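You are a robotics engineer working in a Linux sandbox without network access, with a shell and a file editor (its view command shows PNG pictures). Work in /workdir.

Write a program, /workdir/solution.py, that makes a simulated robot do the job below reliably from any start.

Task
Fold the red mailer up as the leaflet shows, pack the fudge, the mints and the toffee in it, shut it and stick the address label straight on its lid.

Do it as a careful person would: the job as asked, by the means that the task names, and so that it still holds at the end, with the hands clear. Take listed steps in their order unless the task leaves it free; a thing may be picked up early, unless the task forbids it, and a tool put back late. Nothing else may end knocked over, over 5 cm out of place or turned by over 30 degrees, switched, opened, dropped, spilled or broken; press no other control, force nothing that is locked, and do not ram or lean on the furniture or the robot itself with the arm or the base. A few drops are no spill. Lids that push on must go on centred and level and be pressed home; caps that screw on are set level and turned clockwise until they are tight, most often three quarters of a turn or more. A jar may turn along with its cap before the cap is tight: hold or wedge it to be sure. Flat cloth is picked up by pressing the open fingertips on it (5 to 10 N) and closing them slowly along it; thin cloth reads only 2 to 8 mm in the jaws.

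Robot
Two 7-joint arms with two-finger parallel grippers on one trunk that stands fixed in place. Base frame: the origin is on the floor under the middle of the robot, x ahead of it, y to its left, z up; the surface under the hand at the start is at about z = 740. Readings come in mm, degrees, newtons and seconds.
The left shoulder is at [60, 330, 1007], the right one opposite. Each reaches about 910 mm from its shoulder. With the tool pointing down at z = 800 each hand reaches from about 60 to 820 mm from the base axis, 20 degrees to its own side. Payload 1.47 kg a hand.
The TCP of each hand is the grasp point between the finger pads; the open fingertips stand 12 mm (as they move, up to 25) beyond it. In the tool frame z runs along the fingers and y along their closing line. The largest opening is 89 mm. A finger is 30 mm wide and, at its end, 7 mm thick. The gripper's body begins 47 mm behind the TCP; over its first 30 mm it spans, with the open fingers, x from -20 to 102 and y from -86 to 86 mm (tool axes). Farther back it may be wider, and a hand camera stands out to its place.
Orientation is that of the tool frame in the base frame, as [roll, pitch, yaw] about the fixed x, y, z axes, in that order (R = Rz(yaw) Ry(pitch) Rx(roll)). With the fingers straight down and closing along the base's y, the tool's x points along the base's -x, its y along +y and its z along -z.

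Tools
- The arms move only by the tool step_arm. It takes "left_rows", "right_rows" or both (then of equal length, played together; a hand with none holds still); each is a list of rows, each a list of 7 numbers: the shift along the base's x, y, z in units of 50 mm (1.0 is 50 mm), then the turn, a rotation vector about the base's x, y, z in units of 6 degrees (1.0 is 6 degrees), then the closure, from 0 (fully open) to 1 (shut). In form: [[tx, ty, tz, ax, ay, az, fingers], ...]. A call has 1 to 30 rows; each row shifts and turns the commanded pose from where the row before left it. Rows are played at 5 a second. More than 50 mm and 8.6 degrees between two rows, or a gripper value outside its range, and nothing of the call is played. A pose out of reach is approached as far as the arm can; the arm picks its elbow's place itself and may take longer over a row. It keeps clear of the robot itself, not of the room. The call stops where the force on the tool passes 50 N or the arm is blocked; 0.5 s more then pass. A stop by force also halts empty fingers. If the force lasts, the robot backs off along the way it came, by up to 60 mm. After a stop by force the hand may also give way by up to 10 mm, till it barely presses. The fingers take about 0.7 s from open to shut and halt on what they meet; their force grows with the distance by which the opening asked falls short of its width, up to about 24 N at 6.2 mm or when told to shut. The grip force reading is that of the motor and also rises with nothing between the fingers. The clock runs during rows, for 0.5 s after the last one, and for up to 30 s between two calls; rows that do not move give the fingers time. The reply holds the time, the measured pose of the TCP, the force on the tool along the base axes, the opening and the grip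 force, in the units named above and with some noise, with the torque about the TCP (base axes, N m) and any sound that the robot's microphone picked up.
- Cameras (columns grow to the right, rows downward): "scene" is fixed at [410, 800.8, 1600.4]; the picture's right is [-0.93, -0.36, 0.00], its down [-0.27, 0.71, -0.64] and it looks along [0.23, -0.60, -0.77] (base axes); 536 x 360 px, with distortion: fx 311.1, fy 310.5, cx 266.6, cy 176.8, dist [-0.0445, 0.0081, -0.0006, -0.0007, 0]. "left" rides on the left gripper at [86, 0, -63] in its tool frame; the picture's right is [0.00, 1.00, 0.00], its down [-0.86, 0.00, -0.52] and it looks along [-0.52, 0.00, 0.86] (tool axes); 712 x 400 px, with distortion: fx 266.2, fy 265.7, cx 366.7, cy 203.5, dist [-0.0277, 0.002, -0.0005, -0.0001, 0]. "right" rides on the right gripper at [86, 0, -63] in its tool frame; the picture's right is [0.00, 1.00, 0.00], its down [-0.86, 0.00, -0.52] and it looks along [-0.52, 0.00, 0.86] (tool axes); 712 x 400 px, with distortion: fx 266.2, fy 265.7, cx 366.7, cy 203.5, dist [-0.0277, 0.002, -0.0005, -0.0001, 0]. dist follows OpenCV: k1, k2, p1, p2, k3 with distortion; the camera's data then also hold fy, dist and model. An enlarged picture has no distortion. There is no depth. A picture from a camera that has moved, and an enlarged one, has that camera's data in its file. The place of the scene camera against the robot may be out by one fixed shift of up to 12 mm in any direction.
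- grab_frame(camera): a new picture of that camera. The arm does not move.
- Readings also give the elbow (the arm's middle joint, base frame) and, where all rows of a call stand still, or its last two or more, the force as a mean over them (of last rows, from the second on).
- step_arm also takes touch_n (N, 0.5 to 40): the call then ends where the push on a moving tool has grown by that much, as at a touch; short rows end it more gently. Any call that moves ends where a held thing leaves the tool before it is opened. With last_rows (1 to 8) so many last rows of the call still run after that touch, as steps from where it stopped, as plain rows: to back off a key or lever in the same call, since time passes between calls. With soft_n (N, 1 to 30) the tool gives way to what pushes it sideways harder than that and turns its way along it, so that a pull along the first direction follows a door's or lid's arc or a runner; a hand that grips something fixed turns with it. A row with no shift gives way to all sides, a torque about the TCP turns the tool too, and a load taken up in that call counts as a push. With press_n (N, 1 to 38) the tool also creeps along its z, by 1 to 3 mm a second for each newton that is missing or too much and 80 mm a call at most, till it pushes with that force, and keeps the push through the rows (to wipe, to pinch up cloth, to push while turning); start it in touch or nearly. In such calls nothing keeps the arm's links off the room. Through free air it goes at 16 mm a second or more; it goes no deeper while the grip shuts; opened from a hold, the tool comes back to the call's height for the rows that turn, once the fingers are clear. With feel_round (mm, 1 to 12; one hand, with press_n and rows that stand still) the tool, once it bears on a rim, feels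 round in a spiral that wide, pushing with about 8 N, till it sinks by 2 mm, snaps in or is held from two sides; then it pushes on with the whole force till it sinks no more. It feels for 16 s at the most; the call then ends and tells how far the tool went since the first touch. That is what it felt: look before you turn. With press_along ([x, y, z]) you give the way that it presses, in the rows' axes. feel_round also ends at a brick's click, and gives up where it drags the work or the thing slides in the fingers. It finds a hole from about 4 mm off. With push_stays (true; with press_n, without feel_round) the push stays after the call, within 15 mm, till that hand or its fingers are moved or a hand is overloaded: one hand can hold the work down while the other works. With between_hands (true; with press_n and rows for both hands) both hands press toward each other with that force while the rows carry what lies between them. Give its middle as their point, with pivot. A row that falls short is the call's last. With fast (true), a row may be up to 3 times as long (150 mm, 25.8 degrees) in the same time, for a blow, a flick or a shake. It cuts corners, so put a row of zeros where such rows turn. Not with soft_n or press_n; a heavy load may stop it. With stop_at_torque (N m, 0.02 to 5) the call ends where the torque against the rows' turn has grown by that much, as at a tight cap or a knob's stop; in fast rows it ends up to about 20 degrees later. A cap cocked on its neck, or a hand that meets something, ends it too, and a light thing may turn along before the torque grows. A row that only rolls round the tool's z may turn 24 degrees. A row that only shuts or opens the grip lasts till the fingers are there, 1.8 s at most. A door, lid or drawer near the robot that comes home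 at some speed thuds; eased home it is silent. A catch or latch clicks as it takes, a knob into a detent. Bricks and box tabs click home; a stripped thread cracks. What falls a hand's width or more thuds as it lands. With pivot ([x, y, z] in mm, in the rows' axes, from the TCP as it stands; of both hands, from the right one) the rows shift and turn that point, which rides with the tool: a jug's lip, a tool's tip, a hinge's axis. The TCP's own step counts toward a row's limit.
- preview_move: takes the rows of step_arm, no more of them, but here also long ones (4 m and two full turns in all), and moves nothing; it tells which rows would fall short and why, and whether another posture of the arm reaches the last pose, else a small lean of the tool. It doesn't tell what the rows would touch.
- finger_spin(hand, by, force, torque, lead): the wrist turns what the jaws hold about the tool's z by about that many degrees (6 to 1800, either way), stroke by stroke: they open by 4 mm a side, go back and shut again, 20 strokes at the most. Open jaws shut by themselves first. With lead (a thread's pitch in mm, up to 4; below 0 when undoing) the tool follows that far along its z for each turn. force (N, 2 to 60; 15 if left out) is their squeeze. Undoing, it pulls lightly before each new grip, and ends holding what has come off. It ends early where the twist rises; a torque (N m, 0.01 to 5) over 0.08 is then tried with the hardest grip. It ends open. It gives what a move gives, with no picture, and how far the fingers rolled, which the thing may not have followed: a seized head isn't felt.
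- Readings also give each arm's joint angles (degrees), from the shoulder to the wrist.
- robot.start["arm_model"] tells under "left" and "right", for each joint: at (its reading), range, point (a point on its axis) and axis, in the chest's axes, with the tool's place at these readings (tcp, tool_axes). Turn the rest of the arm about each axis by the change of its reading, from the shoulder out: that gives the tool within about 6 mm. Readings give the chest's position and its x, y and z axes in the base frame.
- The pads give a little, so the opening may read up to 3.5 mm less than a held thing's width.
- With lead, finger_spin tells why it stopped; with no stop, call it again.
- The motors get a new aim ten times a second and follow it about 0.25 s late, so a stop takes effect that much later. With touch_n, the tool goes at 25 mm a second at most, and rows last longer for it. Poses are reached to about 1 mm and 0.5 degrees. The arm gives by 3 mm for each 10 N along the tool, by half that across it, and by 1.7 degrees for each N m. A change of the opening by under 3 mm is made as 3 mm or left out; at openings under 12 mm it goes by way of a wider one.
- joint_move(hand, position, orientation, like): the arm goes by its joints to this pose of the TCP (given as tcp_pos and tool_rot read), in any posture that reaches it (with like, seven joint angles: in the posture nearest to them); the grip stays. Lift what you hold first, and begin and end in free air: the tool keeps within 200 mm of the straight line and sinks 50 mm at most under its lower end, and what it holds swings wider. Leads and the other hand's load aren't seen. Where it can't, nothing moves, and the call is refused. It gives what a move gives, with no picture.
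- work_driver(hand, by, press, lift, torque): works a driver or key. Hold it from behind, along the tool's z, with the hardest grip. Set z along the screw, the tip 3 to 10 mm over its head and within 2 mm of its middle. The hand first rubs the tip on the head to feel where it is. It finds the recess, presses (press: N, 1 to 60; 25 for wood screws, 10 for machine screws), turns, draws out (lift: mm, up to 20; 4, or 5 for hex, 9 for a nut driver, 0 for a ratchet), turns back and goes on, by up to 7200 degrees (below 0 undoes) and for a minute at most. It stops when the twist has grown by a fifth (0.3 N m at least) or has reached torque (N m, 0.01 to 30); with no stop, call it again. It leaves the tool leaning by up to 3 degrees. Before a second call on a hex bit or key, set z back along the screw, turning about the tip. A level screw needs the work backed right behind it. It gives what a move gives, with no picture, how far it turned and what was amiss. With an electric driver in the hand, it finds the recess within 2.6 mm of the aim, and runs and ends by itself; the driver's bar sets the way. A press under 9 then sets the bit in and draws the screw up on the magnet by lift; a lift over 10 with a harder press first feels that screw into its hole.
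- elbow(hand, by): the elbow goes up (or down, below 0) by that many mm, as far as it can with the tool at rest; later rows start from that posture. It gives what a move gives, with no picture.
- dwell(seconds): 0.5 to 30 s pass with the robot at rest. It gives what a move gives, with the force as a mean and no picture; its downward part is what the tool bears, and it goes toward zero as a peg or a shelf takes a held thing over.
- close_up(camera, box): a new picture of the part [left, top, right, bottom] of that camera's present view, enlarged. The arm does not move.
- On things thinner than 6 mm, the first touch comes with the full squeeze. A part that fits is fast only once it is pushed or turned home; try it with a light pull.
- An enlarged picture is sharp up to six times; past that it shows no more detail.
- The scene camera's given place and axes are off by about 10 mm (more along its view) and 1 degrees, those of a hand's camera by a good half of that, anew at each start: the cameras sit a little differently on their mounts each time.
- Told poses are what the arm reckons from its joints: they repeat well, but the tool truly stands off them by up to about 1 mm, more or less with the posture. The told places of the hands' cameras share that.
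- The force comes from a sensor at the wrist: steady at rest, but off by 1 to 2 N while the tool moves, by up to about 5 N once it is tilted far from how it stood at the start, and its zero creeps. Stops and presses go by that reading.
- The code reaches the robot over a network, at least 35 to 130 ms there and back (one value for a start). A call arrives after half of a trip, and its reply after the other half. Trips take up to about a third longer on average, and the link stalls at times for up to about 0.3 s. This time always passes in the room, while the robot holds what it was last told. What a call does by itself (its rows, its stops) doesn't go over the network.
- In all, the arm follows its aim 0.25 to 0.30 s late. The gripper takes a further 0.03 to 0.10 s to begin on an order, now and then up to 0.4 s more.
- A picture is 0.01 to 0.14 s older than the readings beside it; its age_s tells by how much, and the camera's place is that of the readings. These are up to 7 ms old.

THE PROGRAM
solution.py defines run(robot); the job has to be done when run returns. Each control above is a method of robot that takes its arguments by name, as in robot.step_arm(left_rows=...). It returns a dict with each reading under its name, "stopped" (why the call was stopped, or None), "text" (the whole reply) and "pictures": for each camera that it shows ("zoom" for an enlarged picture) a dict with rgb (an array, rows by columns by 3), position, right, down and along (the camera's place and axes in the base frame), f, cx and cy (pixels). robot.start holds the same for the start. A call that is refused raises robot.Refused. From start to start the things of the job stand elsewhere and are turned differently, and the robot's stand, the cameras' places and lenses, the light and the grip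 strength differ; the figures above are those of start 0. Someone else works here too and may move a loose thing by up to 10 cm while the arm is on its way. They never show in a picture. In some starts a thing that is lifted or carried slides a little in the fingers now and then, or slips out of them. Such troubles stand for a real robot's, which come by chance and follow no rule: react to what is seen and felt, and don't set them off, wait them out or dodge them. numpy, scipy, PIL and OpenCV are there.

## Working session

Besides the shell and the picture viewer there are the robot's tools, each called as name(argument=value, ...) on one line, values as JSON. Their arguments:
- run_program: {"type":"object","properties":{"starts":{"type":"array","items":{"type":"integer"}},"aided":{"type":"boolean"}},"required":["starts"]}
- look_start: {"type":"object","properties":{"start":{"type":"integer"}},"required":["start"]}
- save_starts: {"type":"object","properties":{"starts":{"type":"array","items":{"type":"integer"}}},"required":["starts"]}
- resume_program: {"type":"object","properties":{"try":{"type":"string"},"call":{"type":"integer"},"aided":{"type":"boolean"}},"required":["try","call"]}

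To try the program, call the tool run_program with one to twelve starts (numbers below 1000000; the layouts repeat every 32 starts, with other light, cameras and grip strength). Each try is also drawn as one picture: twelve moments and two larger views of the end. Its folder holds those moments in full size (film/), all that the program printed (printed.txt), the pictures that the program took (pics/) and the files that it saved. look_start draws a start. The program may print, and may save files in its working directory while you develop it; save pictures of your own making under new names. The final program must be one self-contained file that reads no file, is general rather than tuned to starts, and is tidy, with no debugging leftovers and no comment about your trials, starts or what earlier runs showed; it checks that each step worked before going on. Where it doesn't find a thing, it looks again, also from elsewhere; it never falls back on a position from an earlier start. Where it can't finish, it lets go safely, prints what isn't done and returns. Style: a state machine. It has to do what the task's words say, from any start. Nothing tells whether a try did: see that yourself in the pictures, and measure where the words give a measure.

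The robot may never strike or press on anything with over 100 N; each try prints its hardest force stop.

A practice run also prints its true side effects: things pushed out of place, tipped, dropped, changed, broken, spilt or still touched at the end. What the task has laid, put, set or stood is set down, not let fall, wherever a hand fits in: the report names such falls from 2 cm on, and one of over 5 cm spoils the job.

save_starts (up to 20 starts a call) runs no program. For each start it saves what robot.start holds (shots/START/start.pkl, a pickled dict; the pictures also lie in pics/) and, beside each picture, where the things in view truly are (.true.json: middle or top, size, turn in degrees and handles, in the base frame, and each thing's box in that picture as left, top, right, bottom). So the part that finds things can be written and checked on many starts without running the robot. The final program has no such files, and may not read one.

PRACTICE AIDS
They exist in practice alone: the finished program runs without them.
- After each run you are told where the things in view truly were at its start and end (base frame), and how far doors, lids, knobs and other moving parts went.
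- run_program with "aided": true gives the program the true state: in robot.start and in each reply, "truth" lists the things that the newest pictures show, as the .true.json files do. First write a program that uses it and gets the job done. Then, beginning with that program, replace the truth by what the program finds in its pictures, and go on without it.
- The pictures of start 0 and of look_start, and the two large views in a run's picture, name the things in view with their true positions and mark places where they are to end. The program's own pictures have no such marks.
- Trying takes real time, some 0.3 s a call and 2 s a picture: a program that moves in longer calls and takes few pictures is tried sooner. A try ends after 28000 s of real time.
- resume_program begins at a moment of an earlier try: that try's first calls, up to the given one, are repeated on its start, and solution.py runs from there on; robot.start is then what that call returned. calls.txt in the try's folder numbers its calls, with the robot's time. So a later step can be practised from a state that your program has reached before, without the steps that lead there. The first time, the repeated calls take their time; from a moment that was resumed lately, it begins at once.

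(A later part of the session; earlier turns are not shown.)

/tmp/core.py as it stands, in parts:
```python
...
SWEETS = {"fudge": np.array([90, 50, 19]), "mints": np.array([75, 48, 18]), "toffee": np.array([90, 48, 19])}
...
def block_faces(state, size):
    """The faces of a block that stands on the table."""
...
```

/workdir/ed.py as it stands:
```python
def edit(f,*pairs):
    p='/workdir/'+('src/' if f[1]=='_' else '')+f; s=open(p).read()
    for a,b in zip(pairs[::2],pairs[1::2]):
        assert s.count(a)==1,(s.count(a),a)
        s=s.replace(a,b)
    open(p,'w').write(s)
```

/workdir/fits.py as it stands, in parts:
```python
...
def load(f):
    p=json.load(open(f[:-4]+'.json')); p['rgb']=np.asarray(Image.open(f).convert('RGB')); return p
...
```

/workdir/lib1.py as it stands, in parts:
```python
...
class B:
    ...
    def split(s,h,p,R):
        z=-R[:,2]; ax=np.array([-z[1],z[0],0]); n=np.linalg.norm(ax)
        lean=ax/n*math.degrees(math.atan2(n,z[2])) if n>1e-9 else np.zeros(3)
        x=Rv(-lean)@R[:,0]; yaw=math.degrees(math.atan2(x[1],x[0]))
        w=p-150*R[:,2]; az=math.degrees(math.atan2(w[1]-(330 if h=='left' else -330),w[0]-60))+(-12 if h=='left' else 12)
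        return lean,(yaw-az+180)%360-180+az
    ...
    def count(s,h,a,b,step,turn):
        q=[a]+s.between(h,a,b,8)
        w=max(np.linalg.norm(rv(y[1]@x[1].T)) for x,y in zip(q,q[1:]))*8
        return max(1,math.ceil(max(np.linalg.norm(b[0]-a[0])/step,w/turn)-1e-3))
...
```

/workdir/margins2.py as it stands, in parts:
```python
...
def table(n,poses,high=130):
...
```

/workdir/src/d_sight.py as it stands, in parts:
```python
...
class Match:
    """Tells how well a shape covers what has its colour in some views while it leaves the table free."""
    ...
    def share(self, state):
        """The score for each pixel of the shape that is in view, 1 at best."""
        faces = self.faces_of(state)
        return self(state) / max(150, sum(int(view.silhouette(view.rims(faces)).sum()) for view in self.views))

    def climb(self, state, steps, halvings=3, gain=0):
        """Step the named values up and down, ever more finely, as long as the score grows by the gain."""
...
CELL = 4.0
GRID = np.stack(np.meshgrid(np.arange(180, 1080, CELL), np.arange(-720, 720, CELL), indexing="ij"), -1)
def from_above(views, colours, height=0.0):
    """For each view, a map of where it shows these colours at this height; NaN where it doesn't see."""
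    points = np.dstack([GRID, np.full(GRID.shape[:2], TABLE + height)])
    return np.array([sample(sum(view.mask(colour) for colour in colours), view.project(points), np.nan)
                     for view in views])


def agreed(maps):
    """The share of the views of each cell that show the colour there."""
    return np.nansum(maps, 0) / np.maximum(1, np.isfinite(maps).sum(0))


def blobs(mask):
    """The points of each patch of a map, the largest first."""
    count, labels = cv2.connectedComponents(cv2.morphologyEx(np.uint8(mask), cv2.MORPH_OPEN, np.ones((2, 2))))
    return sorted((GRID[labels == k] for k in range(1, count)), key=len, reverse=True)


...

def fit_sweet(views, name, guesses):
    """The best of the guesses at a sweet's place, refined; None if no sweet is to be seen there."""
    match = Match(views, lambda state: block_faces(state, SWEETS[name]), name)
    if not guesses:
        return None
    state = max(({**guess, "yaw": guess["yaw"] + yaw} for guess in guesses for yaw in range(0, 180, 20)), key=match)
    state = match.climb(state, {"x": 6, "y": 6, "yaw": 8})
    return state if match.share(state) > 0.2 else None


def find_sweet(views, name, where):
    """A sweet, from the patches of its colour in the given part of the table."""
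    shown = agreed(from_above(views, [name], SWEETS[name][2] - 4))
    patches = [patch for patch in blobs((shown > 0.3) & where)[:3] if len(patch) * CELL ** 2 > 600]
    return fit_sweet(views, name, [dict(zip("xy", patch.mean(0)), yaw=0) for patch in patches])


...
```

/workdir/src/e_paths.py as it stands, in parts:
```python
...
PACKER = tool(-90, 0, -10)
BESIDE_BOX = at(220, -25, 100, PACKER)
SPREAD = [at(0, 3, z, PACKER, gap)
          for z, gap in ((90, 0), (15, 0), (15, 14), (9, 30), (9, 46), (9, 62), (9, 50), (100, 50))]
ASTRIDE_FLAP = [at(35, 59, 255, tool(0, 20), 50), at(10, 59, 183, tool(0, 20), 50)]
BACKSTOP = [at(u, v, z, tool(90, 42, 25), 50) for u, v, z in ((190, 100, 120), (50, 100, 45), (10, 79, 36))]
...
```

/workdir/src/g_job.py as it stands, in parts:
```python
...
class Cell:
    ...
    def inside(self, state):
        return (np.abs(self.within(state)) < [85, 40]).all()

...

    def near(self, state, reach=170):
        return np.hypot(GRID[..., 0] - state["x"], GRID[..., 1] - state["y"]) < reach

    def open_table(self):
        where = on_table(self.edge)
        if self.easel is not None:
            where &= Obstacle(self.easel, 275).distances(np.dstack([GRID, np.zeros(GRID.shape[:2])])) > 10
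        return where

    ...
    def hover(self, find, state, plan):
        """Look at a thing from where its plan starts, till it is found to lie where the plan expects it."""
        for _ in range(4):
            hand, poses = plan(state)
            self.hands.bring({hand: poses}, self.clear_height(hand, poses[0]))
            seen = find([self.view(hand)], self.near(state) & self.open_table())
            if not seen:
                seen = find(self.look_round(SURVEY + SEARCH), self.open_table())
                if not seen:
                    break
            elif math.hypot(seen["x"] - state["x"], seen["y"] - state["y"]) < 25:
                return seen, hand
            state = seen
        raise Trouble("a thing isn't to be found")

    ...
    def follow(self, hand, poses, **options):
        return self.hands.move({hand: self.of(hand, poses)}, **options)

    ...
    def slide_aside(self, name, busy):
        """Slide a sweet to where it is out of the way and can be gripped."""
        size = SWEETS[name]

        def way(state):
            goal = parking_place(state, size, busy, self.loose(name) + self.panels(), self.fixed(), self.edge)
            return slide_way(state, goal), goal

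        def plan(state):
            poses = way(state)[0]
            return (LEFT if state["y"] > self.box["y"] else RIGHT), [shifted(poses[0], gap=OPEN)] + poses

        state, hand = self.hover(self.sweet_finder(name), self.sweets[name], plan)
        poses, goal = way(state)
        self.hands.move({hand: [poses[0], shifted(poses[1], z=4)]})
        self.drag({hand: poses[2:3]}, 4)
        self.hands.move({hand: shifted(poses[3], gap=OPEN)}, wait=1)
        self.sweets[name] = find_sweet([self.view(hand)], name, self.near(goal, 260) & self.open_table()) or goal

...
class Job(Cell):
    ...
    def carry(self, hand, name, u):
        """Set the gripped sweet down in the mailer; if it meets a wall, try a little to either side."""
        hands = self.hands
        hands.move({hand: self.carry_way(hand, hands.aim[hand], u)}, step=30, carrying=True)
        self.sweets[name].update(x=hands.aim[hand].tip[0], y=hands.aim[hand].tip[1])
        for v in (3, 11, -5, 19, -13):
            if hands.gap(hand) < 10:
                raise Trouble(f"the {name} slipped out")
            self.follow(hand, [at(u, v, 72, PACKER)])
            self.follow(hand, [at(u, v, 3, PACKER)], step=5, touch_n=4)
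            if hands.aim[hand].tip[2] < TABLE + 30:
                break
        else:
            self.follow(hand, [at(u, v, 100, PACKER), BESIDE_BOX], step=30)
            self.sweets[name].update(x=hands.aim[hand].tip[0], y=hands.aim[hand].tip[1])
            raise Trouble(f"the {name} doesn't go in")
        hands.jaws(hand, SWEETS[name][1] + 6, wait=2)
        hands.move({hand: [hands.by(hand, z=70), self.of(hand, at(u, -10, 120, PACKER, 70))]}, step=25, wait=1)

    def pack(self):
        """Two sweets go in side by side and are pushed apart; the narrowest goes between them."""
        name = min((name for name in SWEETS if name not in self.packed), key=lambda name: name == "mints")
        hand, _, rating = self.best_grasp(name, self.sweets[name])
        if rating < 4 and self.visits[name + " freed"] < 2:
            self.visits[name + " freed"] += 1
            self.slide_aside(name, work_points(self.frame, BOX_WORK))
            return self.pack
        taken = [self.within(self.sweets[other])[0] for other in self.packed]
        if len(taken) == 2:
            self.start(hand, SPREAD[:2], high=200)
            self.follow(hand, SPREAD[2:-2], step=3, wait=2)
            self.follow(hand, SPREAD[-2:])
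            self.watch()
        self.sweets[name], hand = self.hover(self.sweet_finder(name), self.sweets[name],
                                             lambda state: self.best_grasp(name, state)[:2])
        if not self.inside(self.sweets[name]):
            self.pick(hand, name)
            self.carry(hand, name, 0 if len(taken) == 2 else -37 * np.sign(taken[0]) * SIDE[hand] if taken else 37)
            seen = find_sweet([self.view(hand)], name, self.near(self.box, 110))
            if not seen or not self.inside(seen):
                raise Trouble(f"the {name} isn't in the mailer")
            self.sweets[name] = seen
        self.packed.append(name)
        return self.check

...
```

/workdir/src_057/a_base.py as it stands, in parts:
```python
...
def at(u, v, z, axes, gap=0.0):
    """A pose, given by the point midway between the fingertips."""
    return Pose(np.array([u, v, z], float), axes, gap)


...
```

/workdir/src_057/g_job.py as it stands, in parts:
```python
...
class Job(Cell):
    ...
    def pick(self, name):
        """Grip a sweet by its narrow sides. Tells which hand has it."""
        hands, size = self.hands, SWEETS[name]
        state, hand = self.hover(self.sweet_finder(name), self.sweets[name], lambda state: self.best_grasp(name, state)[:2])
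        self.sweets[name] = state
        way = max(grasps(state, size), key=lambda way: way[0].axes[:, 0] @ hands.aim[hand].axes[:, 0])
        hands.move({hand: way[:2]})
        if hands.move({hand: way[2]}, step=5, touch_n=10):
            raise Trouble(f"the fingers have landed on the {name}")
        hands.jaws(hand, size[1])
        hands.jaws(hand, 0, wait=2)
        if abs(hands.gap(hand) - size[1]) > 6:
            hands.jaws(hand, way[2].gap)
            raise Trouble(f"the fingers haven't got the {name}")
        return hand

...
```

```bash
cd /workdir && python3 - <<'EOF'
import pickle,glob
import numpy as np
for d in sorted(glob.glob('runs/062_*')+glob.glob('runs/058_*')):
    F=pickle.load(open(d+'/fits.pkl','rb')); last=None
    for n,k,state,ch,out,T in F:
        if 'red mailer' in T and out[0]['right outer']>80 and out[0]['left outer']>80 and out[0]['right wing']<30:
            b=T['red mailer']; a=np.radians(b['yaw']); R=np.array([[np.cos(a),np.sin(a)],[-np.sin(a),np.cos(a)]])
            o=[(s[0],*(R@(np.array(T[s]['centre'][:2])-b['centre'][:2])).round().astype(int).tolist()) for s in('fudge','mints','toffee') if s in T]
            o=[x for x in o if abs(x[1])<100 and abs(x[2])<60]
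            if len(o)>1: print(d[5:],n,o)
EOF
grep -h "pack:1616 carry:1588\|carry:1595" runs/062_start14/log.txt runs/062_start2/log.txt| cut -c1-140
```

```text
058_start11 278 [('f', -37, 4), ('t', 38, 3)]
058_start11 289 [('f', -62, 5), ('t', 64, 5)]
058_start11 308 [('f', -67, 4), ('m', 2, 4), ('t', 68, 4)]
058_start16 297 [('f', -38, 0), ('t', 35, 2)]
058_start16 308 [('f', -63, 0), ('t', 62, 3)]
058_start16 327 [('f', -63, 0), ('m', -1, 1), ('t', 62, 3)]
058_start22 276 [('f', -39, 2), ('t', 35, 5)]
058_start22 287 [('f', -63, 3), ('t', 58, 6)]
058_start22 306 [('f', -65, 3), ('m', -2, 1), ('t', 58, 6)]
058_start24 283 [('f', -36, -1), ('t', 36, 1)]
058_start24 304 [('f', -63, 0), ('t', 64, 1)]
058_start24 323 [('f', -66, 0), ('m', 1, 0), ('t', 66, 1)]
058_start3 247 [('f', -38, 0), ('t', 36, 4)]
058_start3 258 [('f', -62, 1), ('t', 63, 5)]
058_start3 266 [('f', -62, 1), ('t', 63, 5)]
058_start3 277 [('f', -69, 2), ('t', 70, 5)]
058_start3 296 [('f', -69, 2), ('m', 2, 2), ('t', 70, 5)]
058_start7 310 [('f', -36, -1), ('t', 38, 1)]
058_start7 321 [('f', -60, 0), ('t', 64, 3)]
058_start7 340 [('f', -60, 0), ('m', 1, 0), ('t', 64, 3)]
058_start8 256 [('f', -37, 0), ('t', 36, 2)]
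058_start8 267 [('f', -60, 1), ('t', 62, 3)]
058_start8 284 [('f', -62, 1), ('m', 0, 0), ('t', 63, 3)]
062_start1 293 [('f', -35, 3), ('t', 37, 0)]
062_start1 304 [('f', -60, 3), ('t', 61, 2)]
062_start1 321 [('f', -61, 3), ('m', 0, -1), ('t', 61, 2)]
062_start14 295 [('f', -36, 1), ('t', 36, 0)]
062_start14 306 [('f', -62, 1), ('t', 64, 0)]
062_start14 325 [('f', -67, 1), ('m', 1, -2), ('t', 66, 0)]
062_start15 295 [('f', -38, 4), ('t', 37, 3)]
062_start15 306 [('f', -61, 5), ('t', 63, 5)]
062_start15 324 [('f', -62, 5), ('m', -1, 4), ('t', 63, 5)]
062_start2 245 [('f', -39, 3), ('t', 33, 6)]
062_start2 256 [('f', -62, 4), ('t', 63, 7)]
062_start2 275 [('f', -62, 4), ('m', 0, 4), ('t', 63, 7)]
062_start26 266 [('f', -37, 3), ('t', 36, 4)]
062_start26 277 [('f', -60, 4), ('t', 64, 5)]
062_start26 295 [('f', -61, 4), ('m', 0, 2), ('t', 64, 5)]
062_start30 281 [('f', -36, 1), ('t', 37, 1)]
062_start30 292 [('f', -58, 2), ('t', 65, 2)]
062_start30 311 [('f', -60, 2), ('m', 0, -1), ('t', 65, 2)]
062_start5 255 [('f', -35, 0), ('t', 37, 3)]
062_start5 266 [('f', -61, 1), ('t', 63, 5)]
062_start5 285 [('f', -61, 1), ('m', 0, 1), ('t', 63, 5)]
270 600s step_ pack:1616 carry:1588 |l [-36.   3.   9.] F[ 0. -0. -1.] g50.2 q[146 -64 -98 133 -86 69 -82]
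271 601s step_ pack:1616 carry:1595 jaws:294 |l [-37.   4.   8.] F[ 0. -0. -1.] g56.4
287 636s step_ pack:1616 carry:1588 |r [36.  2.  9.] F[-1.  1.  0.] g47.9 q[143 -82 -91 134 -94 84 -83]
288 637s step_ pack:1616 carry:1595 jaws:294 |r [36.  3.  8.] F[-1.  1. -0.] g54.1
317 702s step_ pack:1616 carry:1588 |l [1. 3. 7.] F[ 1.  0. -0.] g47.9 q[ 155 -60 -102 127 -82  65 -81]
318 703s step_ pack:1616 carry:1595 jaws:294 |l [-0.  3.  6.] F[0. 1. 0.] g54.1
219 488s step_ pack:1616 carry:1588 |l [-37.   3.   8.] F[0. 0. 0.] g49.9 q[ 147 -53 -101 135 -80  59 -78]
220 489s step_ pack:1616 carry:1595 jaws:294 |l [-37.   3.   7.] F[ 1. -0.  1.] g56.1
237 523s step_ pack:1616 carry:1588 |r [36.  3.  8.] F[0. 0. 0.] g48.0 q[143 -86 -90 134 -97 88 -86]
238 524s step_ pack:1616 carry:1595 jaws:294 |r [36.  3.  7.] F[0. 0. 0.] g53.9
267 586s step_ pack:1616 carry:1588 |l [ 1.  4. 16.] F[0. 0. 0.] g48.0 q[152 -66 -97 129 -85 72 -76]
268 587s step_ pack:1616 carry:1595 jaws:294 |l [ 1.  4. 15.] F[-0. -0.  2.] g54.2
```

```bash
cd /workdir && sed -n 262,270p runs/062_start1/log.txt | cut -c1-300; echo;  sed -n 228,236p runs/062_start5/log.txt | cut -c1-300; cat src/f_plan.py
```

```text
262 572s step_ pack:1612 hover:1165 bring:322 |r [410.  99. 120.] F[-0.  0. -0.] g69.5
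263 572s grab_ pack:1612 hover:1166 view:1126 right
264 574s step_ pack:1615 pick:1570 |r [411.  99.  30.] F[ 0.  0. -1.] g69.5
265 575s step_ pack:1615 pick:1571 |r [411.  99.   6.] F[ 0.  0. -0.] g69.5
266 576s step_ pack:1615 pick:1573 jaws:294 |r [411.  99.   5.] F[-0.  1. -1.] g47.9
267 578s step_ pack:1615 pick:1574 jaws:294 |r [411.  99.   7.] F[-0.  1. -1.] g47.9
268 579s step_ pack:1616 carry:1582 |r [404.  94. 100.] F[-0.  1. -1.] g0.7 q[ 84 -80 -75 140 -82 92 -88] NOTE stopped in row 6 (right hand): the held thing left the tool; the commanded pose is now the measured one
269 581s step_ recover:1333 retreat:1283 |r [395.  86. 169.] F[ 0.  0. -1.] g0.0
270 583s step_ check:1329 watch:1141 look:1129 bring:317 |r [260.  30. 320.] F[-0.  1. -1.] g0.0

228 524s step_ pack:1612 hover:1165 bring:322 |r [381.  65. 120.] F[ 0. -0. -0.] g69.5
229 524s grab_ pack:1612 hover:1166 view:1126 right
230 525s step_ pack:1615 pick:1570 |r [378.  64.  31.] F[ 0. -0.  0.] g69.5
231 527s step_ pack:1615 pick:1571 |r [379.  64.   5.] F[ 0. -0.  0.] g69.5
232 528s step_ pack:1615 pick:1573 jaws:294 |r [379.  64.   6.] F[ 0. -0. -1.] g47.9
233 529s step_ pack:1615 pick:1574 jaws:294 |r [379.  64.   7.] F[ 1. -0.  0.] g47.9
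234 531s step_ pack:1616 carry:1582 |r [363.  55. 100.] F[ 1. -0.  0.] g0.0 q[107 -73 -82 118 -73 97 -18] NOTE heard: thud / stopped in row 7 (right hand): the held thing left the tool; the commanded pose is now the measured one
235 532s step_ recover:1333 retreat:1283 |r [355.  61. 170.] F[ 1. -0.  0.] g0.0
236 538s step_ check:1329 watch:1141 look:1129 bring:322 |l [-192.   10.  210.] F[-0. -0. -0.] g88.9 |r [188.  -9. 210.] F[ 1. -1. -0.] g88.9
# ------------------------------------------------------------------ room on the table

def hand_points(gap):
    """Points on the outside of fingers, gripper, camera and wrist, in the tool's axes from the fingertips."""
    half, reach, gaps = gap / 2, finger_reach(gap), [0, 30, 60, OPEN]
    knuckle = np.array([13, half + 15, -44])
    elbow = np.array([13, ramp(gap, gaps, [54, 67, 80, 89]), ramp(gap, gaps, [-43, -50, -60, -72]) - reach])
    both = [(15, half, 0), (15, half + 7, 0), (9, half + 13, -10), knuckle, (knuckle + elbow) / 2, elbow,
            (31, 52, -75), (31, 52, -140)] + [(x, y, z) for x, y in ((48, 20), (20, 48)) for z in (-190, -250, -310)]
    one = [(-60, 21, -105), (-60, 21, -150), (75, 20, -90), (100, 20, -88), (116, 20, -118)]
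    points = np.array(both + [(-x, y, z) for x, y, z in both] + one, float)
    return np.vstack([points, points * [1, -1, 1]])


def swept(poses):
    """Points on the hand all along its way."""
    return np.vstack([pose.tip + hand_points(pose.gap) @ pose.axes.T for pose in densely(poses, 20, 10)])


class Obstacle:
    """A thing with a convex footprint, which may lean away from the robot."""

    def __init__(self, corners, height, lean=0.0):
        self.corners, self.height, self.lean = cv2.convexHull(np.float32(corners))[:, 0], height, lean
        sides = np.roll(self.corners, -1, 0) - self.corners
        self.normals = sides[:, ::-1] * [1, -1] / np.linalg.norm(sides, axis=1)[:, None]

    def distances(self, points):
        z = points[..., 2] - TABLE
        flat = points[..., :2] - self.lean * z[..., None] * [1, 0]
        return np.maximum((flat @ self.normals.T - (self.corners * self.normals).sum(1)).max(-1), z - self.height)


def block(state, size):
    return Obstacle(block_faces(state, size)[0].rim[:, :2], size[2])


def room(points, obstacles):
    """How far the points keep from the obstacles."""
    return min((float(obstacle.distances(points).min()) for obstacle in obstacles), default=999.0)


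def pinch(clearance, enough=25):
    """A cost that grows as the clearance gets scarce."""
    return max(0.0, enough - clearance) ** 2


def square(x, y):
    return Frame(x, y, -90)


def part_way(a, b, share):
    return Frame(a.x + (b.x - a.x) * share, a.y + (b.y - a.y) * share, a.yaw + wrap(b.yaw - a.yaw) * share)


def frames_along(route, step=15, twist=4):
    frames = [route[0]]
    for a, b in zip(route, route[1:]):
        shift, angle = a.offset(b)
        count = math.ceil(max(shift / step, angle / twist))
        frames += [part_way(a, b, k / count) for k in range(1, count + 1)]
    return frames


def mailer_swept(state, route):
    """Points on the mailer all along its way over the table."""
    rim = frame_of(state).local(np.vstack([face.rim[::3] for face in mailer_faces(state)]))
    return np.vstack([frame.world(rim) for frame in frames_along(route)])


def joined(*ways):
    return [pose for way in ways for pose in way]


# What one hand sweeps at the table's edge, and what either hand sweeps later on, in the mailer's frame.
LID_WORK = swept([WATCH] + UNDER_LID + LID_ARC[:1] + [BESIDE_LID] + BACK_WALL_DOWN + BACK_WALL_FREE)
BOX_WORK = np.vstack([swept([WATCH] + way) for way in (
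    joined(*ear_fold(1), *ear_fold(-1), BEHIND_LID), TO_SIDE + UNDER_SIDE + SIDE_UP, joined(*wing_fold()))])


def work_points(frame, points, hands=HANDS):
    return np.vstack([frame.world(points * [SIDE[hand], 1, 1]) for hand in hands])


def work_places(edge, fixed):
    """Where the walls are raised, with the front wall over the table's edge, and where the rest is done."""
    flat = np.vstack([face.rim[::2] for face in mailer_faces({"x": 0, "y": 0, "yaw": 0})]) - [0, 0, TABLE]
    lateral = np.arange(-110, 111, 10.0)

    def first_cost(frame):
        lid = max(room(work_points(frame, LID_WORK, [hand]), fixed) for hand in HANDS)
        return pinch(room(frame.world(flat), fixed)) + pinch(lid) + (frame.y / 8) ** 2

    first = min((square(edge[0] + edge[1] * y - OVERHANG, y) for y in lateral), key=first_cost)

    def second_cost(frame):
        cramped = pinch(frame.x - abs(frame.y), 415) / 16 + (frame.y / 10) ** 2
        shift = frame.offset(first)[0]
        return pinch(room(work_points(frame, BOX_WORK), fixed)) + cramped + 40 * (shift > 1) + shift / 10

    return first, min((square(x, y) for x in np.arange(first.x, max(first.x, 470) + 1, 15) for y in lateral),
                      key=second_cost)


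def drag_route(state, goal, edge, fixed, loose):
    """Shift, turn, shift: the way of the mailer that keeps best off the other things and on the table."""
    start = frame_of(state)
    angle = start.offset(goal)[1]
    routes = [[start, goal]] * (angle <= 45) + [
        [start, Frame(*(spot - Frame(0, 0, start.yaw).world([0, 40, 0]))[:2], start.yaw),
         Frame(*(spot - Frame(0, 0, goal.yaw).world([0, 40, 0]))[:2], goal.yaw), goal]
        for spot in [start.world([0, 40, 0])] + [np.array([edge[0] + x, y, 0]) for x in range(120, 281, 40)
                                                 for y in range(-160, 161, 40)]]

    def cost(route):
        points = mailer_swept(state, route)
        nearest = min(frame.world([(0, -10, 0), (0, 55, 0)])[:, 0].min() for frame in frames_along(route))
        return (3 * pinch(room(points, fixed)) + sum(60 * (room(points, [thing]) < 8) for thing in loose)
                + pinch(nearest - edge[0], 55) + pinch(points[:, 0].min(), 170)
                + sum(a.offset(b)[0] for a, b in zip(route, route[1:])) / 5)

    return min(routes, key=cost)


def stretch(state):
    """How far a thing lies from the nearer shoulder."""
    return math.hypot(state["x"] - 60, abs(state["y"]) - 330)


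def slide_way(state, goal):
    """Shut fingers on top of a sweet take it along."""
    axes = tool(math.copysign(90, state["y"]), -ramp(stretch(state), [600, 830], [0, 35]))
    return [Pose(np.array([spot["x"], spot["y"], TABLE + z]), axes, 0.0)
            for spot, z in ((state, 110), (state, 22), (goal, 22), (goal, 110))]


def grasps(state, size):
    """The ways to take a sweet by its narrow sides, from either end."""
    return [Frame(state["x"], state["y"], state["yaw"] + quarter).place(
        [at(0, 0, z, PACKER, size[1] + 22) for z in (120, 30, 5.5)]) for quarter in (-90, 90)]


def parking_place(state, size, busy, others, tall, edge):
    """The nearest place to slide a sweet to where it is clear of the busy points and can be gripped."""
    busy, rim = busy[busy[:, 2] < TABLE + size[2] + 20], outline([(size[0] / 2, -size[1] / 2), size[:2] / 2])
    rim = frame_of(state).world(np.c_[rim, np.zeros(len(rim))])
    least = min(5, room(rim, others + tall))

    def cost(goal):
        shift = np.array([goal["x"] - state["x"], goal["y"] - state["y"], 0])
        path = np.vstack([rim + shift * t for t in np.linspace(0, 1, 8)])
        return (3 * pinch(room(path, others + tall), least) + pinch(room(busy, [block(goal, size)]), 18)
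                + pinch(max(room(swept(way), others + tall) for way in grasps(goal, size)), 15)
                + pinch(room(swept(slide_way(state, goal)), tall), 10) + np.linalg.norm(shift) / 10
                + pinch(goal["x"] - edge[0], 50) + pinch(530 - abs(goal["y"]), 0) + pinch(620 - stretch(goal), 0))

    return min(({**state, "x": state["x"] + far * cosd(way), "y": state["y"] + far * sind(way)}
                for far in (25, 50, 80, 110, 150, 200, 250) for way in range(0, 360, 30)), key=cost)
```

```bash
cd /workdir && for d in runs/062_*; do echo $d; grep "latch:" $d/log.txt | grep -v "latch:1540\|latch:1541" | awk '{o=""; for(i=1;i<=NF;i++) if($i ~ /^\|/){for(j=i;j<=NF;j++) o=o" "$j; break}; print $1, $5, $6, o}' | sed 's/latch://; s/\. / /g; s/\.\]/]/g; s/  */ /g' > /tmp/l_$(basename $d).txt; done; grep -n "def latch" -A14 solution.py | head -16; cat /tmp/l_062_start28.txt | cut -c1-110;  cat /tmp/l_062_start30.txt | cut -c1-110
```

```text
runs/062_start1
runs/062_start14
runs/062_start15
runs/062_start2
runs/062_start26
runs/062_start28
runs/062_start30
runs/062_start5
1530:    def latch(self, hand):
1531-        """The jaws squeeze the tabs over their slots, then hold the wall loosely while the palm presses it home."""
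1532-        hands = self.hands
1533-        hands.heard = ""
1534-        for gap, force in ((9.8, 12), (10.3, 12), (9.2, 12), (9.8, 18), (10.6, 18), (8.6, 18)):
1535-            self.follow(hand, SIDE_IN[-2:], step=8, wait=3)
1536-            hands.jaws(hand, PALM_ON_SIDE.gap)
1537-            self.follow(hand, [PALM_ON_SIDE], step=6, wait=1)
1538-            hands.jaws(hand, gap, wait=3)
1539-            hands.press(hand, force, rows=8)
1540-            hands.move({hand: hands.by(hand, gap=15)}, wait=3, press_n=force, press_along=[0, 0, -1])
1541-            if "click" in hands.heard:
1542-                hands.press(hand, 22)
1543-                return
1544-
156 1535 |l |l [-100 -8 10] F[ 1 -0 -0] g16.0 q[ 134 -52 -100 137 -80 57 -89] NOTE stopped in row 1 (left hand
157 1535 |l |l [-100 -7 10] F[-1 1 0] g9.2
158 1536 jaws:294 |l [-100 -8 10] F[2 0 0] g13.5
159 1537 |l |l [-99 21 33] F[ 2 -1 -0] g13.5
160 1538 jaws:294 |l [-100 22 33] F[ 0 -1 0] g10.0
161 1539 press:298 |l [-99 23 26] F[-3 -1 9] g10.5
163 1535 |l |l [-101 -9 9] F[ 1 -0 2] g9.2
164 1536 jaws:294 |l [-100 -9 9] F[ 1 -0 1] g13.2
165 1537 |l |l [-100 20 33] F[ 2 -1 -0] g13.5
166 1538 jaws:294 |l [-100 20 33] F[ 1 -1 -0] g11.2
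167 1539 press:298 |l [-100 20 26] F[-1 -2 10] g11.2
169 1535 |l |l [-101 -9 9] F[-0 1 2] g9.2
170 1536 jaws:294 |l [-100 -9 9] F[ 1 -0 -0] g13.5
171 1537 |l |l [-99 20 33] F[ 2 -1 -0] g13.5
172 1538 jaws:294 |l [-100 21 33] F[ 1 -1 -0] g10.0
173 1539 press:298 |l [-100 21 27] F[-1 -2 9] g10.0
175 1535 |l |l [-101 -9 9] F[0 0 1] g9.2
176 1536 jaws:294 |l [-101 -10 8] F[ 1 -0 0] g13.5
177 1537 |l |l [-100 20 32] F[ 1 -1 -0] g13.5
178 1538 jaws:294 |l [-101 20 32] F[ 2 -0 -0] g9.5
179 1539 press:298 |l [-100 20 26] F[-3 -2 15] g10.0
181 1542 press:298 |l [-99 20 23] F[-4 -3 22] g14.8
203 1535 |r |r [95 -8 19] F[-2 -4 22] g22.8
204 1536 jaws:294 |r [100 -7 10] F[-0 -0 0] g12.8
205 1537 |r |r [99 23 34] F[-0 -0 -0] g12.8
206 1538 jaws:294 |r [99 23 34] F[ 0 -1 2] g10.5
207 1539 press:298 |r [99 23 26] F[ 0 -1 8] g11.2
209 1535 |r |r [101 -9 9] F[-1 -0 0] g9.2
210 1536 jaws:294 |r [101 -9 9] F[-0 -0 -1] g13.2
211 1537 |r |r [101 21 32] F[-0 -1 -0] g13.2
212 1538 jaws:294 |r [101 21 32] F[-1 -1 0] g10.5
213 1539 press:298 |r [100 21 25] F[ 0 -3 10] g10.5 NOTE heard: click, click
215 1542 press:298 |r [98 20 23] F[ 2 -4 21] g15.5
176 1535 |l |l [-101 -8 14] F[-6 -2 13] g9.7
177 1536 jaws:294 |l [-101 -8 10] F[-0 -0 0] g13.2
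178 1537 |l |l [-100 22 33] F[-0 -0 0] g13.2
179 1538 jaws:294 |l [-101 22 33] F[-2 0 1] g10.7
180 1539 press:298 |l [-100 22 26] F[-4 -1 9] g10.7
182 1535 |l |l [-102 -9 9] F[-1 -1 3] g9.2
183 1536 jaws:294 |l [-101 -9 9] F[ 1 -1 0] g13.7
184 1537 |l |l [-101 20 32] F[ 1 -1 0] g13.7
185 1538 jaws:294 |l [-101 21 33] F[ 1 -1 0] g10.7
186 1539 press:298 |l [-101 21 26] F[-1 -1 10] g11.1
188 1535 |l |l [-102 -9 10] F[-1 -0 0] g9.2
189 1536 jaws:294 |l [-100 -9 10] F[ 1 -1 0] g13.7
190 1537 |l |l [-100 20 33] F[ 1 -1 -0] g13.7
191 1538 jaws:294 |l [-101 21 33] F[-1 -1 0] g10.1
192 1539 press:298 |l [-101 21 27] F[-4 -2 9] g10.1
194 1535 |l |l [-102 -9 9] F[-1 -0 0] g9.2
195 1536 jaws:294 |l [-101 -9 9] F[ 1 -0 0] g13.7
196 1537 |l |l [-101 20 33] F[ 2 -2 0] g13.7
197 1538 jaws:294 |l [-101 20 33] F[ 0 -1 0] g10.1
198 1539 press:298 |l [-101 20 25] F[-4 -3 14] g10.5
200 1542 press:298 |l [-99 20 23] F[-5 -4 22] g15.1
222 1535 |r |r [93 -8 20] F[-7 -3 21] g23.1
223 1536 jaws:294 |r [95 -7 18] F[-4 -1 14] g16.4
224 1537 |r |r [97 17 32] F[ 1 -1 -0] g13.2 q[ 135 -38 -97 151 -113 56 -56] NOTE stopped in row 7 (right hand)
225 1537 |r |r [98 21 33] F[-2 -3 -0] g13.2
226 1538 jaws:294 |r [98 22 34] F[-2 -3 -0] g12.8
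227 1539 press:298 |r [98 23 30] F[-0 -4 10] g12.8
229 1535 |r |r [101 -8 9] F[-1 1 3] g9.2
230 1536 jaws:294 |r [101 -9 8] F[-0 -1 -1] g13.2
231 1537 |r |r [101 21 32] F[ 0 -2 -1] g13.2
232 1538 jaws:294 |r [101 20 33] F[-1 -2 -0] g10.7
233 1539 press:298 |r [100 20 25] F[ 1 -2 10] g10.5 NOTE heard: click, click
235 1542 press:298 |r [99 20 23] F[ 4 -5 21] g15.1
```

```bash
cd /workdir && python3 - <<'EOF'
import glob,re
for d in sorted(glob.glob('runs/062_*')):
    out=[]; 
    for l in open(d+'/log.txt'):
        m=re.search(r'latch:(\d+)',l)
        if not m: continue
        k=int(m.group(1)); p=re.search(r'\|(.) \[(.*?)\] F\[(.*?)\] g([\d.]+)',l); c=l.count('click')
        pos=[int(float(x)) for x in p.group(2).split()]; F=[int(float(x)) for x in p.group(3).split()]
        s=1 if p.group(1)=='r' else -1
        if k==1535: out.append(f"\n   {p.group(1)} low u{pos[0]*s} z{pos[2]} Fz{F[2]} g{p.group(4)}")
        if k in(1539,1540,1542): out.append(f" | {k-1538} u{pos[0]*s} z{pos[2]} Fu{F[0]*s} Fz{F[2]} g{p.group(4)}")
        if c: out.append(' '+'*'*c+f'({k})')
    print(d[5:],''.join(out))
EOF
```

```text
062_start1 
   l low u96 z17 Fz18 g21.6 | 1 u99 z24 Fu2 Fz8 g10.8 **(1539) | 2 u99 z24 Fu2 Fz12 g14.8 | 4 u98 z22 Fu5 Fz21 g14.8
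   r low u94 z19 Fz19 g23.8 | 1 u98 z28 Fu2 Fz9 g13.7 | 2 u98 z25 Fu1 Fz11 g14.8
   r low u101 z9 Fz3 g9.4 | 1 u100 z24 Fu2 Fz10 g10.8 **(1539) | 2 u100 z24 Fu2 Fz12 g14.8 | 4 u99 z23 Fu4 Fz21 g14.8
062_start14 
   l low u96 z19 Fz20 g19.5 | 1 u99 z24 Fu2 Fz10 g10.6 **(1539) | 2 u98 z24 Fu3 Fz13 g15.5 | 4 u98 z23 Fu4 Fz21 g15.5
   r low u95 z19 Fz22 g23.1 | 1 u99 z31 Fu1 Fz10 g11.9 | 2 u99 z25 Fu2 Fz8 g15.2
   r low u101 z9 Fz0 g9.2 | 1 u100 z25 Fu1 Fz10 g10.9 **(1539) | 2 u99 z24 Fu1 Fz13 g14.9 | 4 u99 z23 Fu3 Fz20 g14.9
062_start15 
   l low u100 z17 Fz15 g9.4 | 1 u99 z25 Fu2 Fz10 g10.9 **(1539) | 2 u99 z24 Fu1 Fz12 g14.8 | 4 u98 z22 Fu4 Fz21 g14.8
   r low u95 z20 Fz21 g22.2 **(1538) | 1 u99 z24 Fu2 Fz8 g10.1 | 2 u98 z24 Fu2 Fz12 g14.8 | 4 u98 z22 Fu5 Fz21 g14.8
062_start2 
   l low u100 z13 Fz7 g9.6 | 1 u99 z24 Fu0 Fz10 g10.5 **(1539) | 2 u99 z24 Fu0 Fz12 g15.2 | 4 u98 z23 Fu3 Fz21 g15.2
   r low u95 z19 Fz21 g22.3 **(1538) | 1 u100 z23 Fu3 Fz7 g9.9 | 2 u99 z23 Fu4 Fz11 g14.9 | 4 u98 z21 Fu7 Fz21 g14.9
062_start26 
   l low u100 z12 Fz8 g9.2 | 1 u99 z26 Fu1 Fz9 g10.3 | 2 u99 z25 Fu0 Fz11 g15.6
   l low u100 z10 Fz3 g9.2 | 1 u99 z25 Fu-1 Fz9 g10.3 | 2 u100 z25 Fu0 Fz12 g14.4 **(1540) | 4 u99 z24 Fu3 Fz21 g14.4
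   r low u96 z19 Fz20 g21.1 | 1 u99 z24 Fu1 Fz9 g10.8 **(1539) | 2 u99 z24 Fu1 Fz12 g14.8 | 4 u98 z22 Fu3 Fz21 g14.8
062_start28 
   l low u100 z10 Fz0 g16.0
   l low u100 z10 Fz0 g9.2 | 1 u99 z26 Fu3 Fz9 g10.5 | 2 u99 z26 Fu2 Fz12 g15.2
   l low u101 z9 Fz2 g9.2 | 1 u100 z26 Fu1 Fz10 g11.2 | 2 u100 z26 Fu1 Fz12 g15.2
   l low u101 z9 Fz2 g9.2 | 1 u100 z27 Fu1 Fz9 g10.0 | 2 u99 z26 Fu1 Fz12 g14.8
   l low u101 z9 Fz1 g9.2 | 1 u100 z26 Fu3 Fz15 g10.0 | 2 u99 z24 Fu3 Fz17 g14.8 **(1540) | 4 u99 z23 Fu4 Fz22 g14.8
   r low u95 z19 Fz22 g22.8 | 1 u99 z26 Fu0 Fz8 g11.2 | 2 u99 z25 Fu1 Fz11 g14.8
   r low u101 z9 Fz0 g9.2 | 1 u100 z25 Fu0 Fz10 g10.5 **(1539) | 2 u100 z25 Fu-1 Fz12 g15.5 | 4 u98 z23 Fu2 Fz21 g15.5
062_start30 
   l low u101 z14 Fz13 g9.7 | 1 u100 z26 Fu4 Fz9 g10.7 | 2 u99 z25 Fu4 Fz11 g14.5
   l low u102 z9 Fz3 g9.2 | 1 u101 z26 Fu1 Fz10 g11.1 | 2 u101 z26 Fu2 Fz12 g14.7
   l low u102 z10 Fz0 g9.2 | 1 u101 z27 Fu4 Fz9 g10.1 | 2 u100 z26 Fu4 Fz12 g15.1
   l low u102 z9 Fz0 g9.2 | 1 u101 z25 Fu4 Fz14 g10.5 | 2 u99 z24 Fu4 Fz18 g15.1 **(1540) | 4 u99 z23 Fu5 Fz22 g15.1
   r low u93 z20 Fz21 g23.1 | 1 u98 z30 Fu0 Fz10 g12.8 | 2 u99 z25 Fu2 Fz10 g15.1
   r low u101 z9 Fz3 g9.2 | 1 u100 z25 Fu1 Fz10 g10.5 **(1539) | 2 u100 z24 Fu1 Fz12 g15.1 | 4 u99 z23 Fu4 Fz21 g15.1
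062_start5 
   l low u97 z18 Fz17 g20.5 **(1538) | 1 u100 z25 Fu5 Fz8 g10.4 | 2 u99 z24 Fu6 Fz12 g15.1 | 4 u98 z22 Fu8 Fz21 g15.1
   r low u95 z19 Fz22 g20.9 **(1536) | 1 u99 z24 Fu0 Fz8 g9.7 | 2 u99 z24 Fu1 Fz12 g14.4 | 4 u99 z22 Fu3 Fz21 g14.4
```

```bash
cd /workdir && cat > /tmp/e1.py <<'EOF'
from ed import edit
edit('d_sight.py','''def fit_sweet(views, name, guesses):
    """The best of the guesses at a sweet's place, refined; None if no sweet is to be seen there."""
    match = Match(views, lambda state: block_faces(state, SWEETS[name]), name)
    if not guesses:
        return None
    state = max(({**guess, "yaw": guess["yaw"] + yaw} for guess in guesses for yaw in range(0, 180, 20)), key=match)
    state = match.climb(state, {"x": 6, "y": 6, "yaw": 8})
    return state if match.share(state) > 0.2 else None


def find_sweet(views, name, where):
    """A sweet, from the patches of its colour in the given part of the table."""
    shown = agreed(from_above(views, [name], SWEETS[name][2] - 4))
    patches = [patch for patch in blobs((shown > 0.3) & where)[:3] if len(patch) * CELL ** 2 > 600]
    return fit_sweet(views, name, [dict(zip("xy", patch.mean(0)), yaw=0) for patch in patches])
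''','''def near(state, reach):
    return np.hypot(GRID[..., 0] - state["x"], GRID[..., 1] - state["y"]) < reach


def find_sweet(views, name, where):
    """A sweet, from the patches of its colour in the given part of the table; None if it isn't there."""
    match = Match(views, lambda state: block_faces(state, SWEETS[name]), name)
    shown = agreed(from_above(views, [name], SWEETS[name][2] - 4))
    found = []
    for patch in blobs((shown > 0.3) & where)[:3]:
        if len(patch) * CELL ** 2 > 600:
            guesses = [dict(zip("xy", patch.mean(0)), yaw=yaw) for yaw in range(0, 180, 20)]
            state = match.climb(max(guesses, key=match), {"x": 6, "y": 6, "yaw": 8})
            if match.share(state) > 0.2 and where[near(state, 12)].mean() > 0.7:
                found.append(state)
    return max(found, key=match, default=None)
''')
edit('g_job.py','''    def near(self, state, reach=170):
        return np.hypot(GRID[..., 0] - state["x"], GRID[..., 1] - state["y"]) < reach

''','',
'''self.near(state) & self.open_table()''','''near(state, 170) & self.open_table()''',
'''self.near(goal, 260) & self.open_table()''','''near(goal, 260) & self.open_table()''',
'''name, self.near(self.box, 110))''','''name, near(self.box, 110) & self.open_table())''',
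'''        poses, goal = way(state)
''','''        self.sweets[name] = state
        if self.inside(state):
            return
        poses, goal = way(state)
''',
'''        if rating < 4 and self.visits[name + " freed"] < 2:''','''        if rating < 4 and self.visits[name + " freed"] < 2 and not self.inside(self.sweets[name]):''',
'''((9.8, 12), (10.3, 12), (9.2, 12), (9.8, 18), (10.6, 18), (8.6, 18))''','''((9.8, 16), (9.8, 19), (10.5, 19), (9.2, 19), (10.3, 12), (9.8, 23), (8.6, 19), (11, 23))''',
'''            self.follow(hand, [at(u, v, 3, PACKER)], step=5, touch_n=4)''','''            self.follow(hand, [at(u, v, 3 if u else ABOVE_SWEETS, PACKER)], step=5, touch_n=4)''',
'''            self.follow(hand, SPREAD[2:-2], step=3, wait=2)
            self.follow(hand, SPREAD[-2:])
''','''            self.follow(hand, SPREAD[2:-2], step=3, wait=2)
            self.follow(hand, SPREAD[-2:])
''')
edit('e_paths.py','''SPREAD = [at(0, 3, z, PACKER, gap)
          for z, gap in ((90, 0), (15, 0), (15, 14), (9, 30), (9, 46), (9, 62), (9, 50), (100, 50))]
''','''ABOVE_SWEETS = 15.0
SPREAD = ([at(0, 3, 90, PACKER)] + [at(0, 3, ABOVE_SWEETS + 0.5, PACKER, gap) for gap in (0, 14, 30, 45, 58, 50)]
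          + [at(0, 3, 100, PACKER, 50)])
''')
EOF
PYTHONPATH=.:$PYTHONPATH python3 /tmp/e1.py; cat src/a_base.py | sed -n 1,140p; cat dry.py | head -70
```

```text
"""Fold a roll-end mailer, pack three sweets in it, shut it and label it.

Lengths are in mm and angles in degrees. The mailer has a frame of its own: u runs along its
length, v from the front wall to the back wall and z up from the table. Hand paths are written
for the right hand in that frame and are mirrored for the left one.
"""
import math
import re
from collections import Counter, namedtuple

import cv2
import numpy as np
from scipy.spatial.transform import Rotation

TABLE = 740.0
OPEN = 88.7
LEFT, RIGHT = HANDS = ("left", "right")
SIDE = {LEFT: -1, RIGHT: 1}
OTHER = {LEFT: RIGHT, RIGHT: LEFT}

Pose = namedtuple("Pose", "tip axes gap")


class Trouble(Exception):
    """A step did not go as planned."""


# ------------------------------------------------------------------ geometry

def sind(angle):
    return math.sin(math.radians(angle))


def cosd(angle):
    return math.cos(math.radians(angle))


def wrap(angle, period=360):
    return (angle + period / 2) % period - period / 2


def ramp(x, xs, ys):
    return float(np.interp(x, xs, ys))


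def turn(x=0.0, y=0.0, z=0.0):
    """The rotation with this rotation vector."""
    return cv2.Rodrigues(np.radians([x, y, z]))[0]


def turn_vector(rotation):
    return np.degrees(Rotation.from_matrix(rotation).as_rotvec())


def tool(camera, out=0.0, back=0.0):
    """Fingers down, the camera on the side at angle `camera`, the wrist leaning to +u and +v."""
    return turn(-back, out, 0) @ turn(z=camera) @ np.diag([1.0, -1, -1])


def at(u, v, z, axes, gap=0.0):
    """A pose, given by the point midway between the fingertips."""
    return Pose(np.array([u, v, z], float), axes, gap)


def shifted(pose, u=0.0, v=0.0, z=0.0, gap=None):
    return Pose(pose.tip + [u, v, z], pose.axes, pose.gap if gap is None else gap)


def swung(pose, centre, rotation):
    return Pose(centre + rotation @ (pose.tip - centre), rotation @ pose.axes, pose.gap)


def finger_reach(gap):
    """How far the fingertips stand beyond the TCP."""
    return 55 * math.sqrt(1 - ((gap - 18) / 110) ** 2) - 30.55


def tcp_of(pose):
    return pose.tip - pose.axes[:, 2] * finger_reach(pose.gap)


def lean_and_spin(axes):
    """The tool's axes as a spin about the vertical followed by a lean."""
    x, y, z = -axes[:, 2]
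    lean = np.array([-y, x, 0]) * math.degrees(math.atan2(math.hypot(x, y), z)) / max(math.hypot(x, y), 1e-9)
    camera = turn(*-lean) @ axes[:, 0]
    return lean, math.degrees(math.atan2(camera[1], camera[0]))


def steps_needed(a, b, step, twist):
    (lean_a, spin_a), (lean_b, spin_b) = lean_and_spin(a.axes), lean_and_spin(b.axes)
    angle = max(np.linalg.norm(turn_vector(b.axes @ a.axes.T)),
                1.1 * math.hypot(np.linalg.norm(lean_b - lean_a), wrap(spin_b - spin_a)))
    length = max(np.linalg.norm(b.tip - a.tip), np.linalg.norm(tcp_of(b) - tcp_of(a)))
    return max(1, math.ceil(max(length / step, angle / twist) - 1e-3))


def between(a, b, count):
    """`count` even steps from pose a to pose b."""
    (lean_a, spin_a), (lean_b, spin_b) = lean_and_spin(a.axes), lean_and_spin(b.axes)
    return [Pose(a.tip + (b.tip - a.tip) * t,
                 turn(*(lean_a + (lean_b - lean_a) * t)) @ tool(spin_a + wrap(spin_b - spin_a) * t),
                 a.gap + (b.gap - a.gap) * t) for t in np.arange(1, count + 1) / count]


def densely(poses, step=30, twist=8):
    dense = [poses[0]]
    for pose in poses[1:]:
        dense += between(dense[-1], pose, steps_needed(dense[-1], pose, step, twist))
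    return dense


class Frame:
    """A place and heading on the table."""

    def __init__(self, x, y, yaw):
        self.x, self.y, self.yaw = float(x), float(y), wrap(float(yaw))
        self.origin, self.axes = np.array([x, y, TABLE], float), turn(z=yaw)

    def world(self, points):
        return self.origin + np.asarray(points, float) @ self.axes.T

    def local(self, points):
        return (np.asarray(points, float) - self.origin) @ self.axes

    def place(self, poses, side=1):
        """Poses of this frame in the base frame; side -1 mirrors them in u."""
        if not isinstance(poses, Pose):
            return [self.place(pose, side) for pose in poses]
        axes = self.axes @ np.diag([side, 1.0, 1])
        return Pose(self.origin + axes @ poses.tip, axes @ poses.axes @ np.diag([1.0, side, 1]), poses.gap)

    def offset(self, other):
        """How far the other frame is shifted and turned from this one."""
        return math.hypot(other.x - self.x, other.y - self.y), abs(wrap(other.yaw - self.yaw))


ROOM = Frame(0, 0, -90)


"""kinematic dry run with ideal sight: dry.py starts..."""
import os,sys,pickle,dev,time,traceback
src=dev.core(); exec(compile(src,'core','exec')); open('/tmp/core.py','w').write(src)
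L=pickle.load(open('layouts.pkl','rb'))
LN={}; V=os.environ.get('V')
def stack():
    f=sys._getframe(2); o=[]
    while f: o.append(f.f_code.co_name); LN[f.f_code.co_name]=f.f_lineno; f=f.f_back
    return o
STATES="survey clear_table place_blank lift_lid crease_back crease_front fold_ears fold_side pack fold_wing shut_lid stick_label recover check finish".split()
class Fake:
    class Refused(Exception): pass
    def __init__(s,n):
        s.start=pickle.load(open(f'shots/{n}/start.pkl','rb')); s.st=dict(s.start,stopped=None,text=''); s.arms={h:Arm(s.start,h) for h in HANDS}
        s.n=s.rep=s.last=0; s.bad={}; s.held={h:0 for h in HANDS}
    def note(s,k,v,S):
        k=[x for x in S if x in STATES][-1]+':'+k; s.bad[k]=min(s.bad.get(k,99),round(v))
    def step_arm(s,**k):
        s.n+=1; S=stack(); s.st['text']='heard: click'; s.st['stopped']=None
        for h in HANDS:
            rows=k.get(h+'_rows')
            if not rows: continue
            n=len(rows); p=np.array(s.st[h+'_tcp_pos'],float); R=Rotation.from_euler('xyz',s.st[h+'_tool_rot'],degrees=True).as_matrix(); q=np.array([s.st[h+'_joint angles']]); arm=s.arms[h]
            for r in rows:
                assert np.linalg.norm(r[:3])<=1.001 and np.linalg.norm(r[3:6])*6<=8.61,r
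                p=p+50*np.array(r[:3]); R=turn(*(6*np.array(r[3:6])))@R; g=OPEN*(1-r[6]); pose=Pose(p+R[:,2]*finger_reach(g),R,g)
                for _ in range(4): q,e,_=arm.step(q,pose)
                if e[0]>1.5:
                    if V and s.last!=s.n: print(h,[f'{x}:{LN[x]}' for x in S[2:-2]],q[0].round(),p.round()); s.last=s.n
                    s.note(h[0]+'reach',-e[0],S)
                if JOB.easel is not None:
                    c=room(pose.tip+hand_points(g)@R.T,JOB.fixed()[:1] if 'stick_label' in S else JOB.fixed()+([] if 'slide_aside' in S or 'pack' in S else JOB.loose()))
                    if c<3: s.note(h[0]+'room',c,S)
            if g>1: s.held[h]=0
            elif 'grip' in S: s.held[h]=2.7
            elif 'pick' in S: s.held[h]=49
            s.st[h+'_tcp_pos']=list(p); s.st[h+'_tool_rot']=list(Rotation.from_matrix(R).as_euler('xyz',degrees=True)); s.st[h+'_finger_gap']=max(g,s.held[h]); s.st[h+'_joint angles']=list(q[0])
        s.st['clock']+=n*.2+.6
        return dict(s.st)
    def joint_move(s,hand,position,orientation,like):
        s.rep+=1; V=='2' and print('  repose',hand,stack()[2:-2],np.round(s.st[hand+'_joint angles']),np.round(like)); s.st['clock']+=5; s.st[hand+'_tcp_pos']=position; s.st[hand+'_tool_rot']=orientation; s.st[hand+'_joint angles']=like; return dict(s.st)
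Cell.view=lambda self,hand:None
for n in map(int,sys.argv[1:]):
    box,edge,easel,sw,lab=L[n]; sw={k:dict(v) for k,v in sw.items()}
    find_blank=lambda v:box; calibrate=lambda v,m,b:(dict(b),1); find_table_edge=lambda v:edge; find_easel=lambda *a:easel; find_label=lambda *a:lab
    def find_sweet(v,name,where):
        f=sys._getframe(1)
        if f.f_code.co_name=='slide_aside': return None
        if f.f_code.co_name=='pack': return dict(JOB.sweets[name])
        return dict(JOB.sweets.get(name,sw[name]))
    def fit_mailer(v,state,choices):
        state=dict(state)
        for c in choices:
            k=list(c[0])[0]
            if k in('front','back') and len(c[0])>1: state[k]=90
            elif k=='back' and len(c)==3: state[k]=90
            elif len(c[0])>1 or list(c[0].values())==[90]: state.update(c[0])
            else: state.update({k:{70:48,110:90,0:-30}[c[-1][k]] for k in c[0]})
        return state,1
    def fit_label(v,g): return dict(g) if g.get('z')==LID_TOP else None
    t=time.time(); F=Fake(n); JOB=Job(F)
    try: JOB.run()
    except Exception: print(traceback.format_exc()[-700:])
    print(n,'calls',F.n,'clock',round(F.st['clock']),'reposes',F.rep,'B',round(JOB.places[1].x),round(JOB.places[1].y),F.bad,f'{time.time()-t:.0f}s',flush=True)
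```

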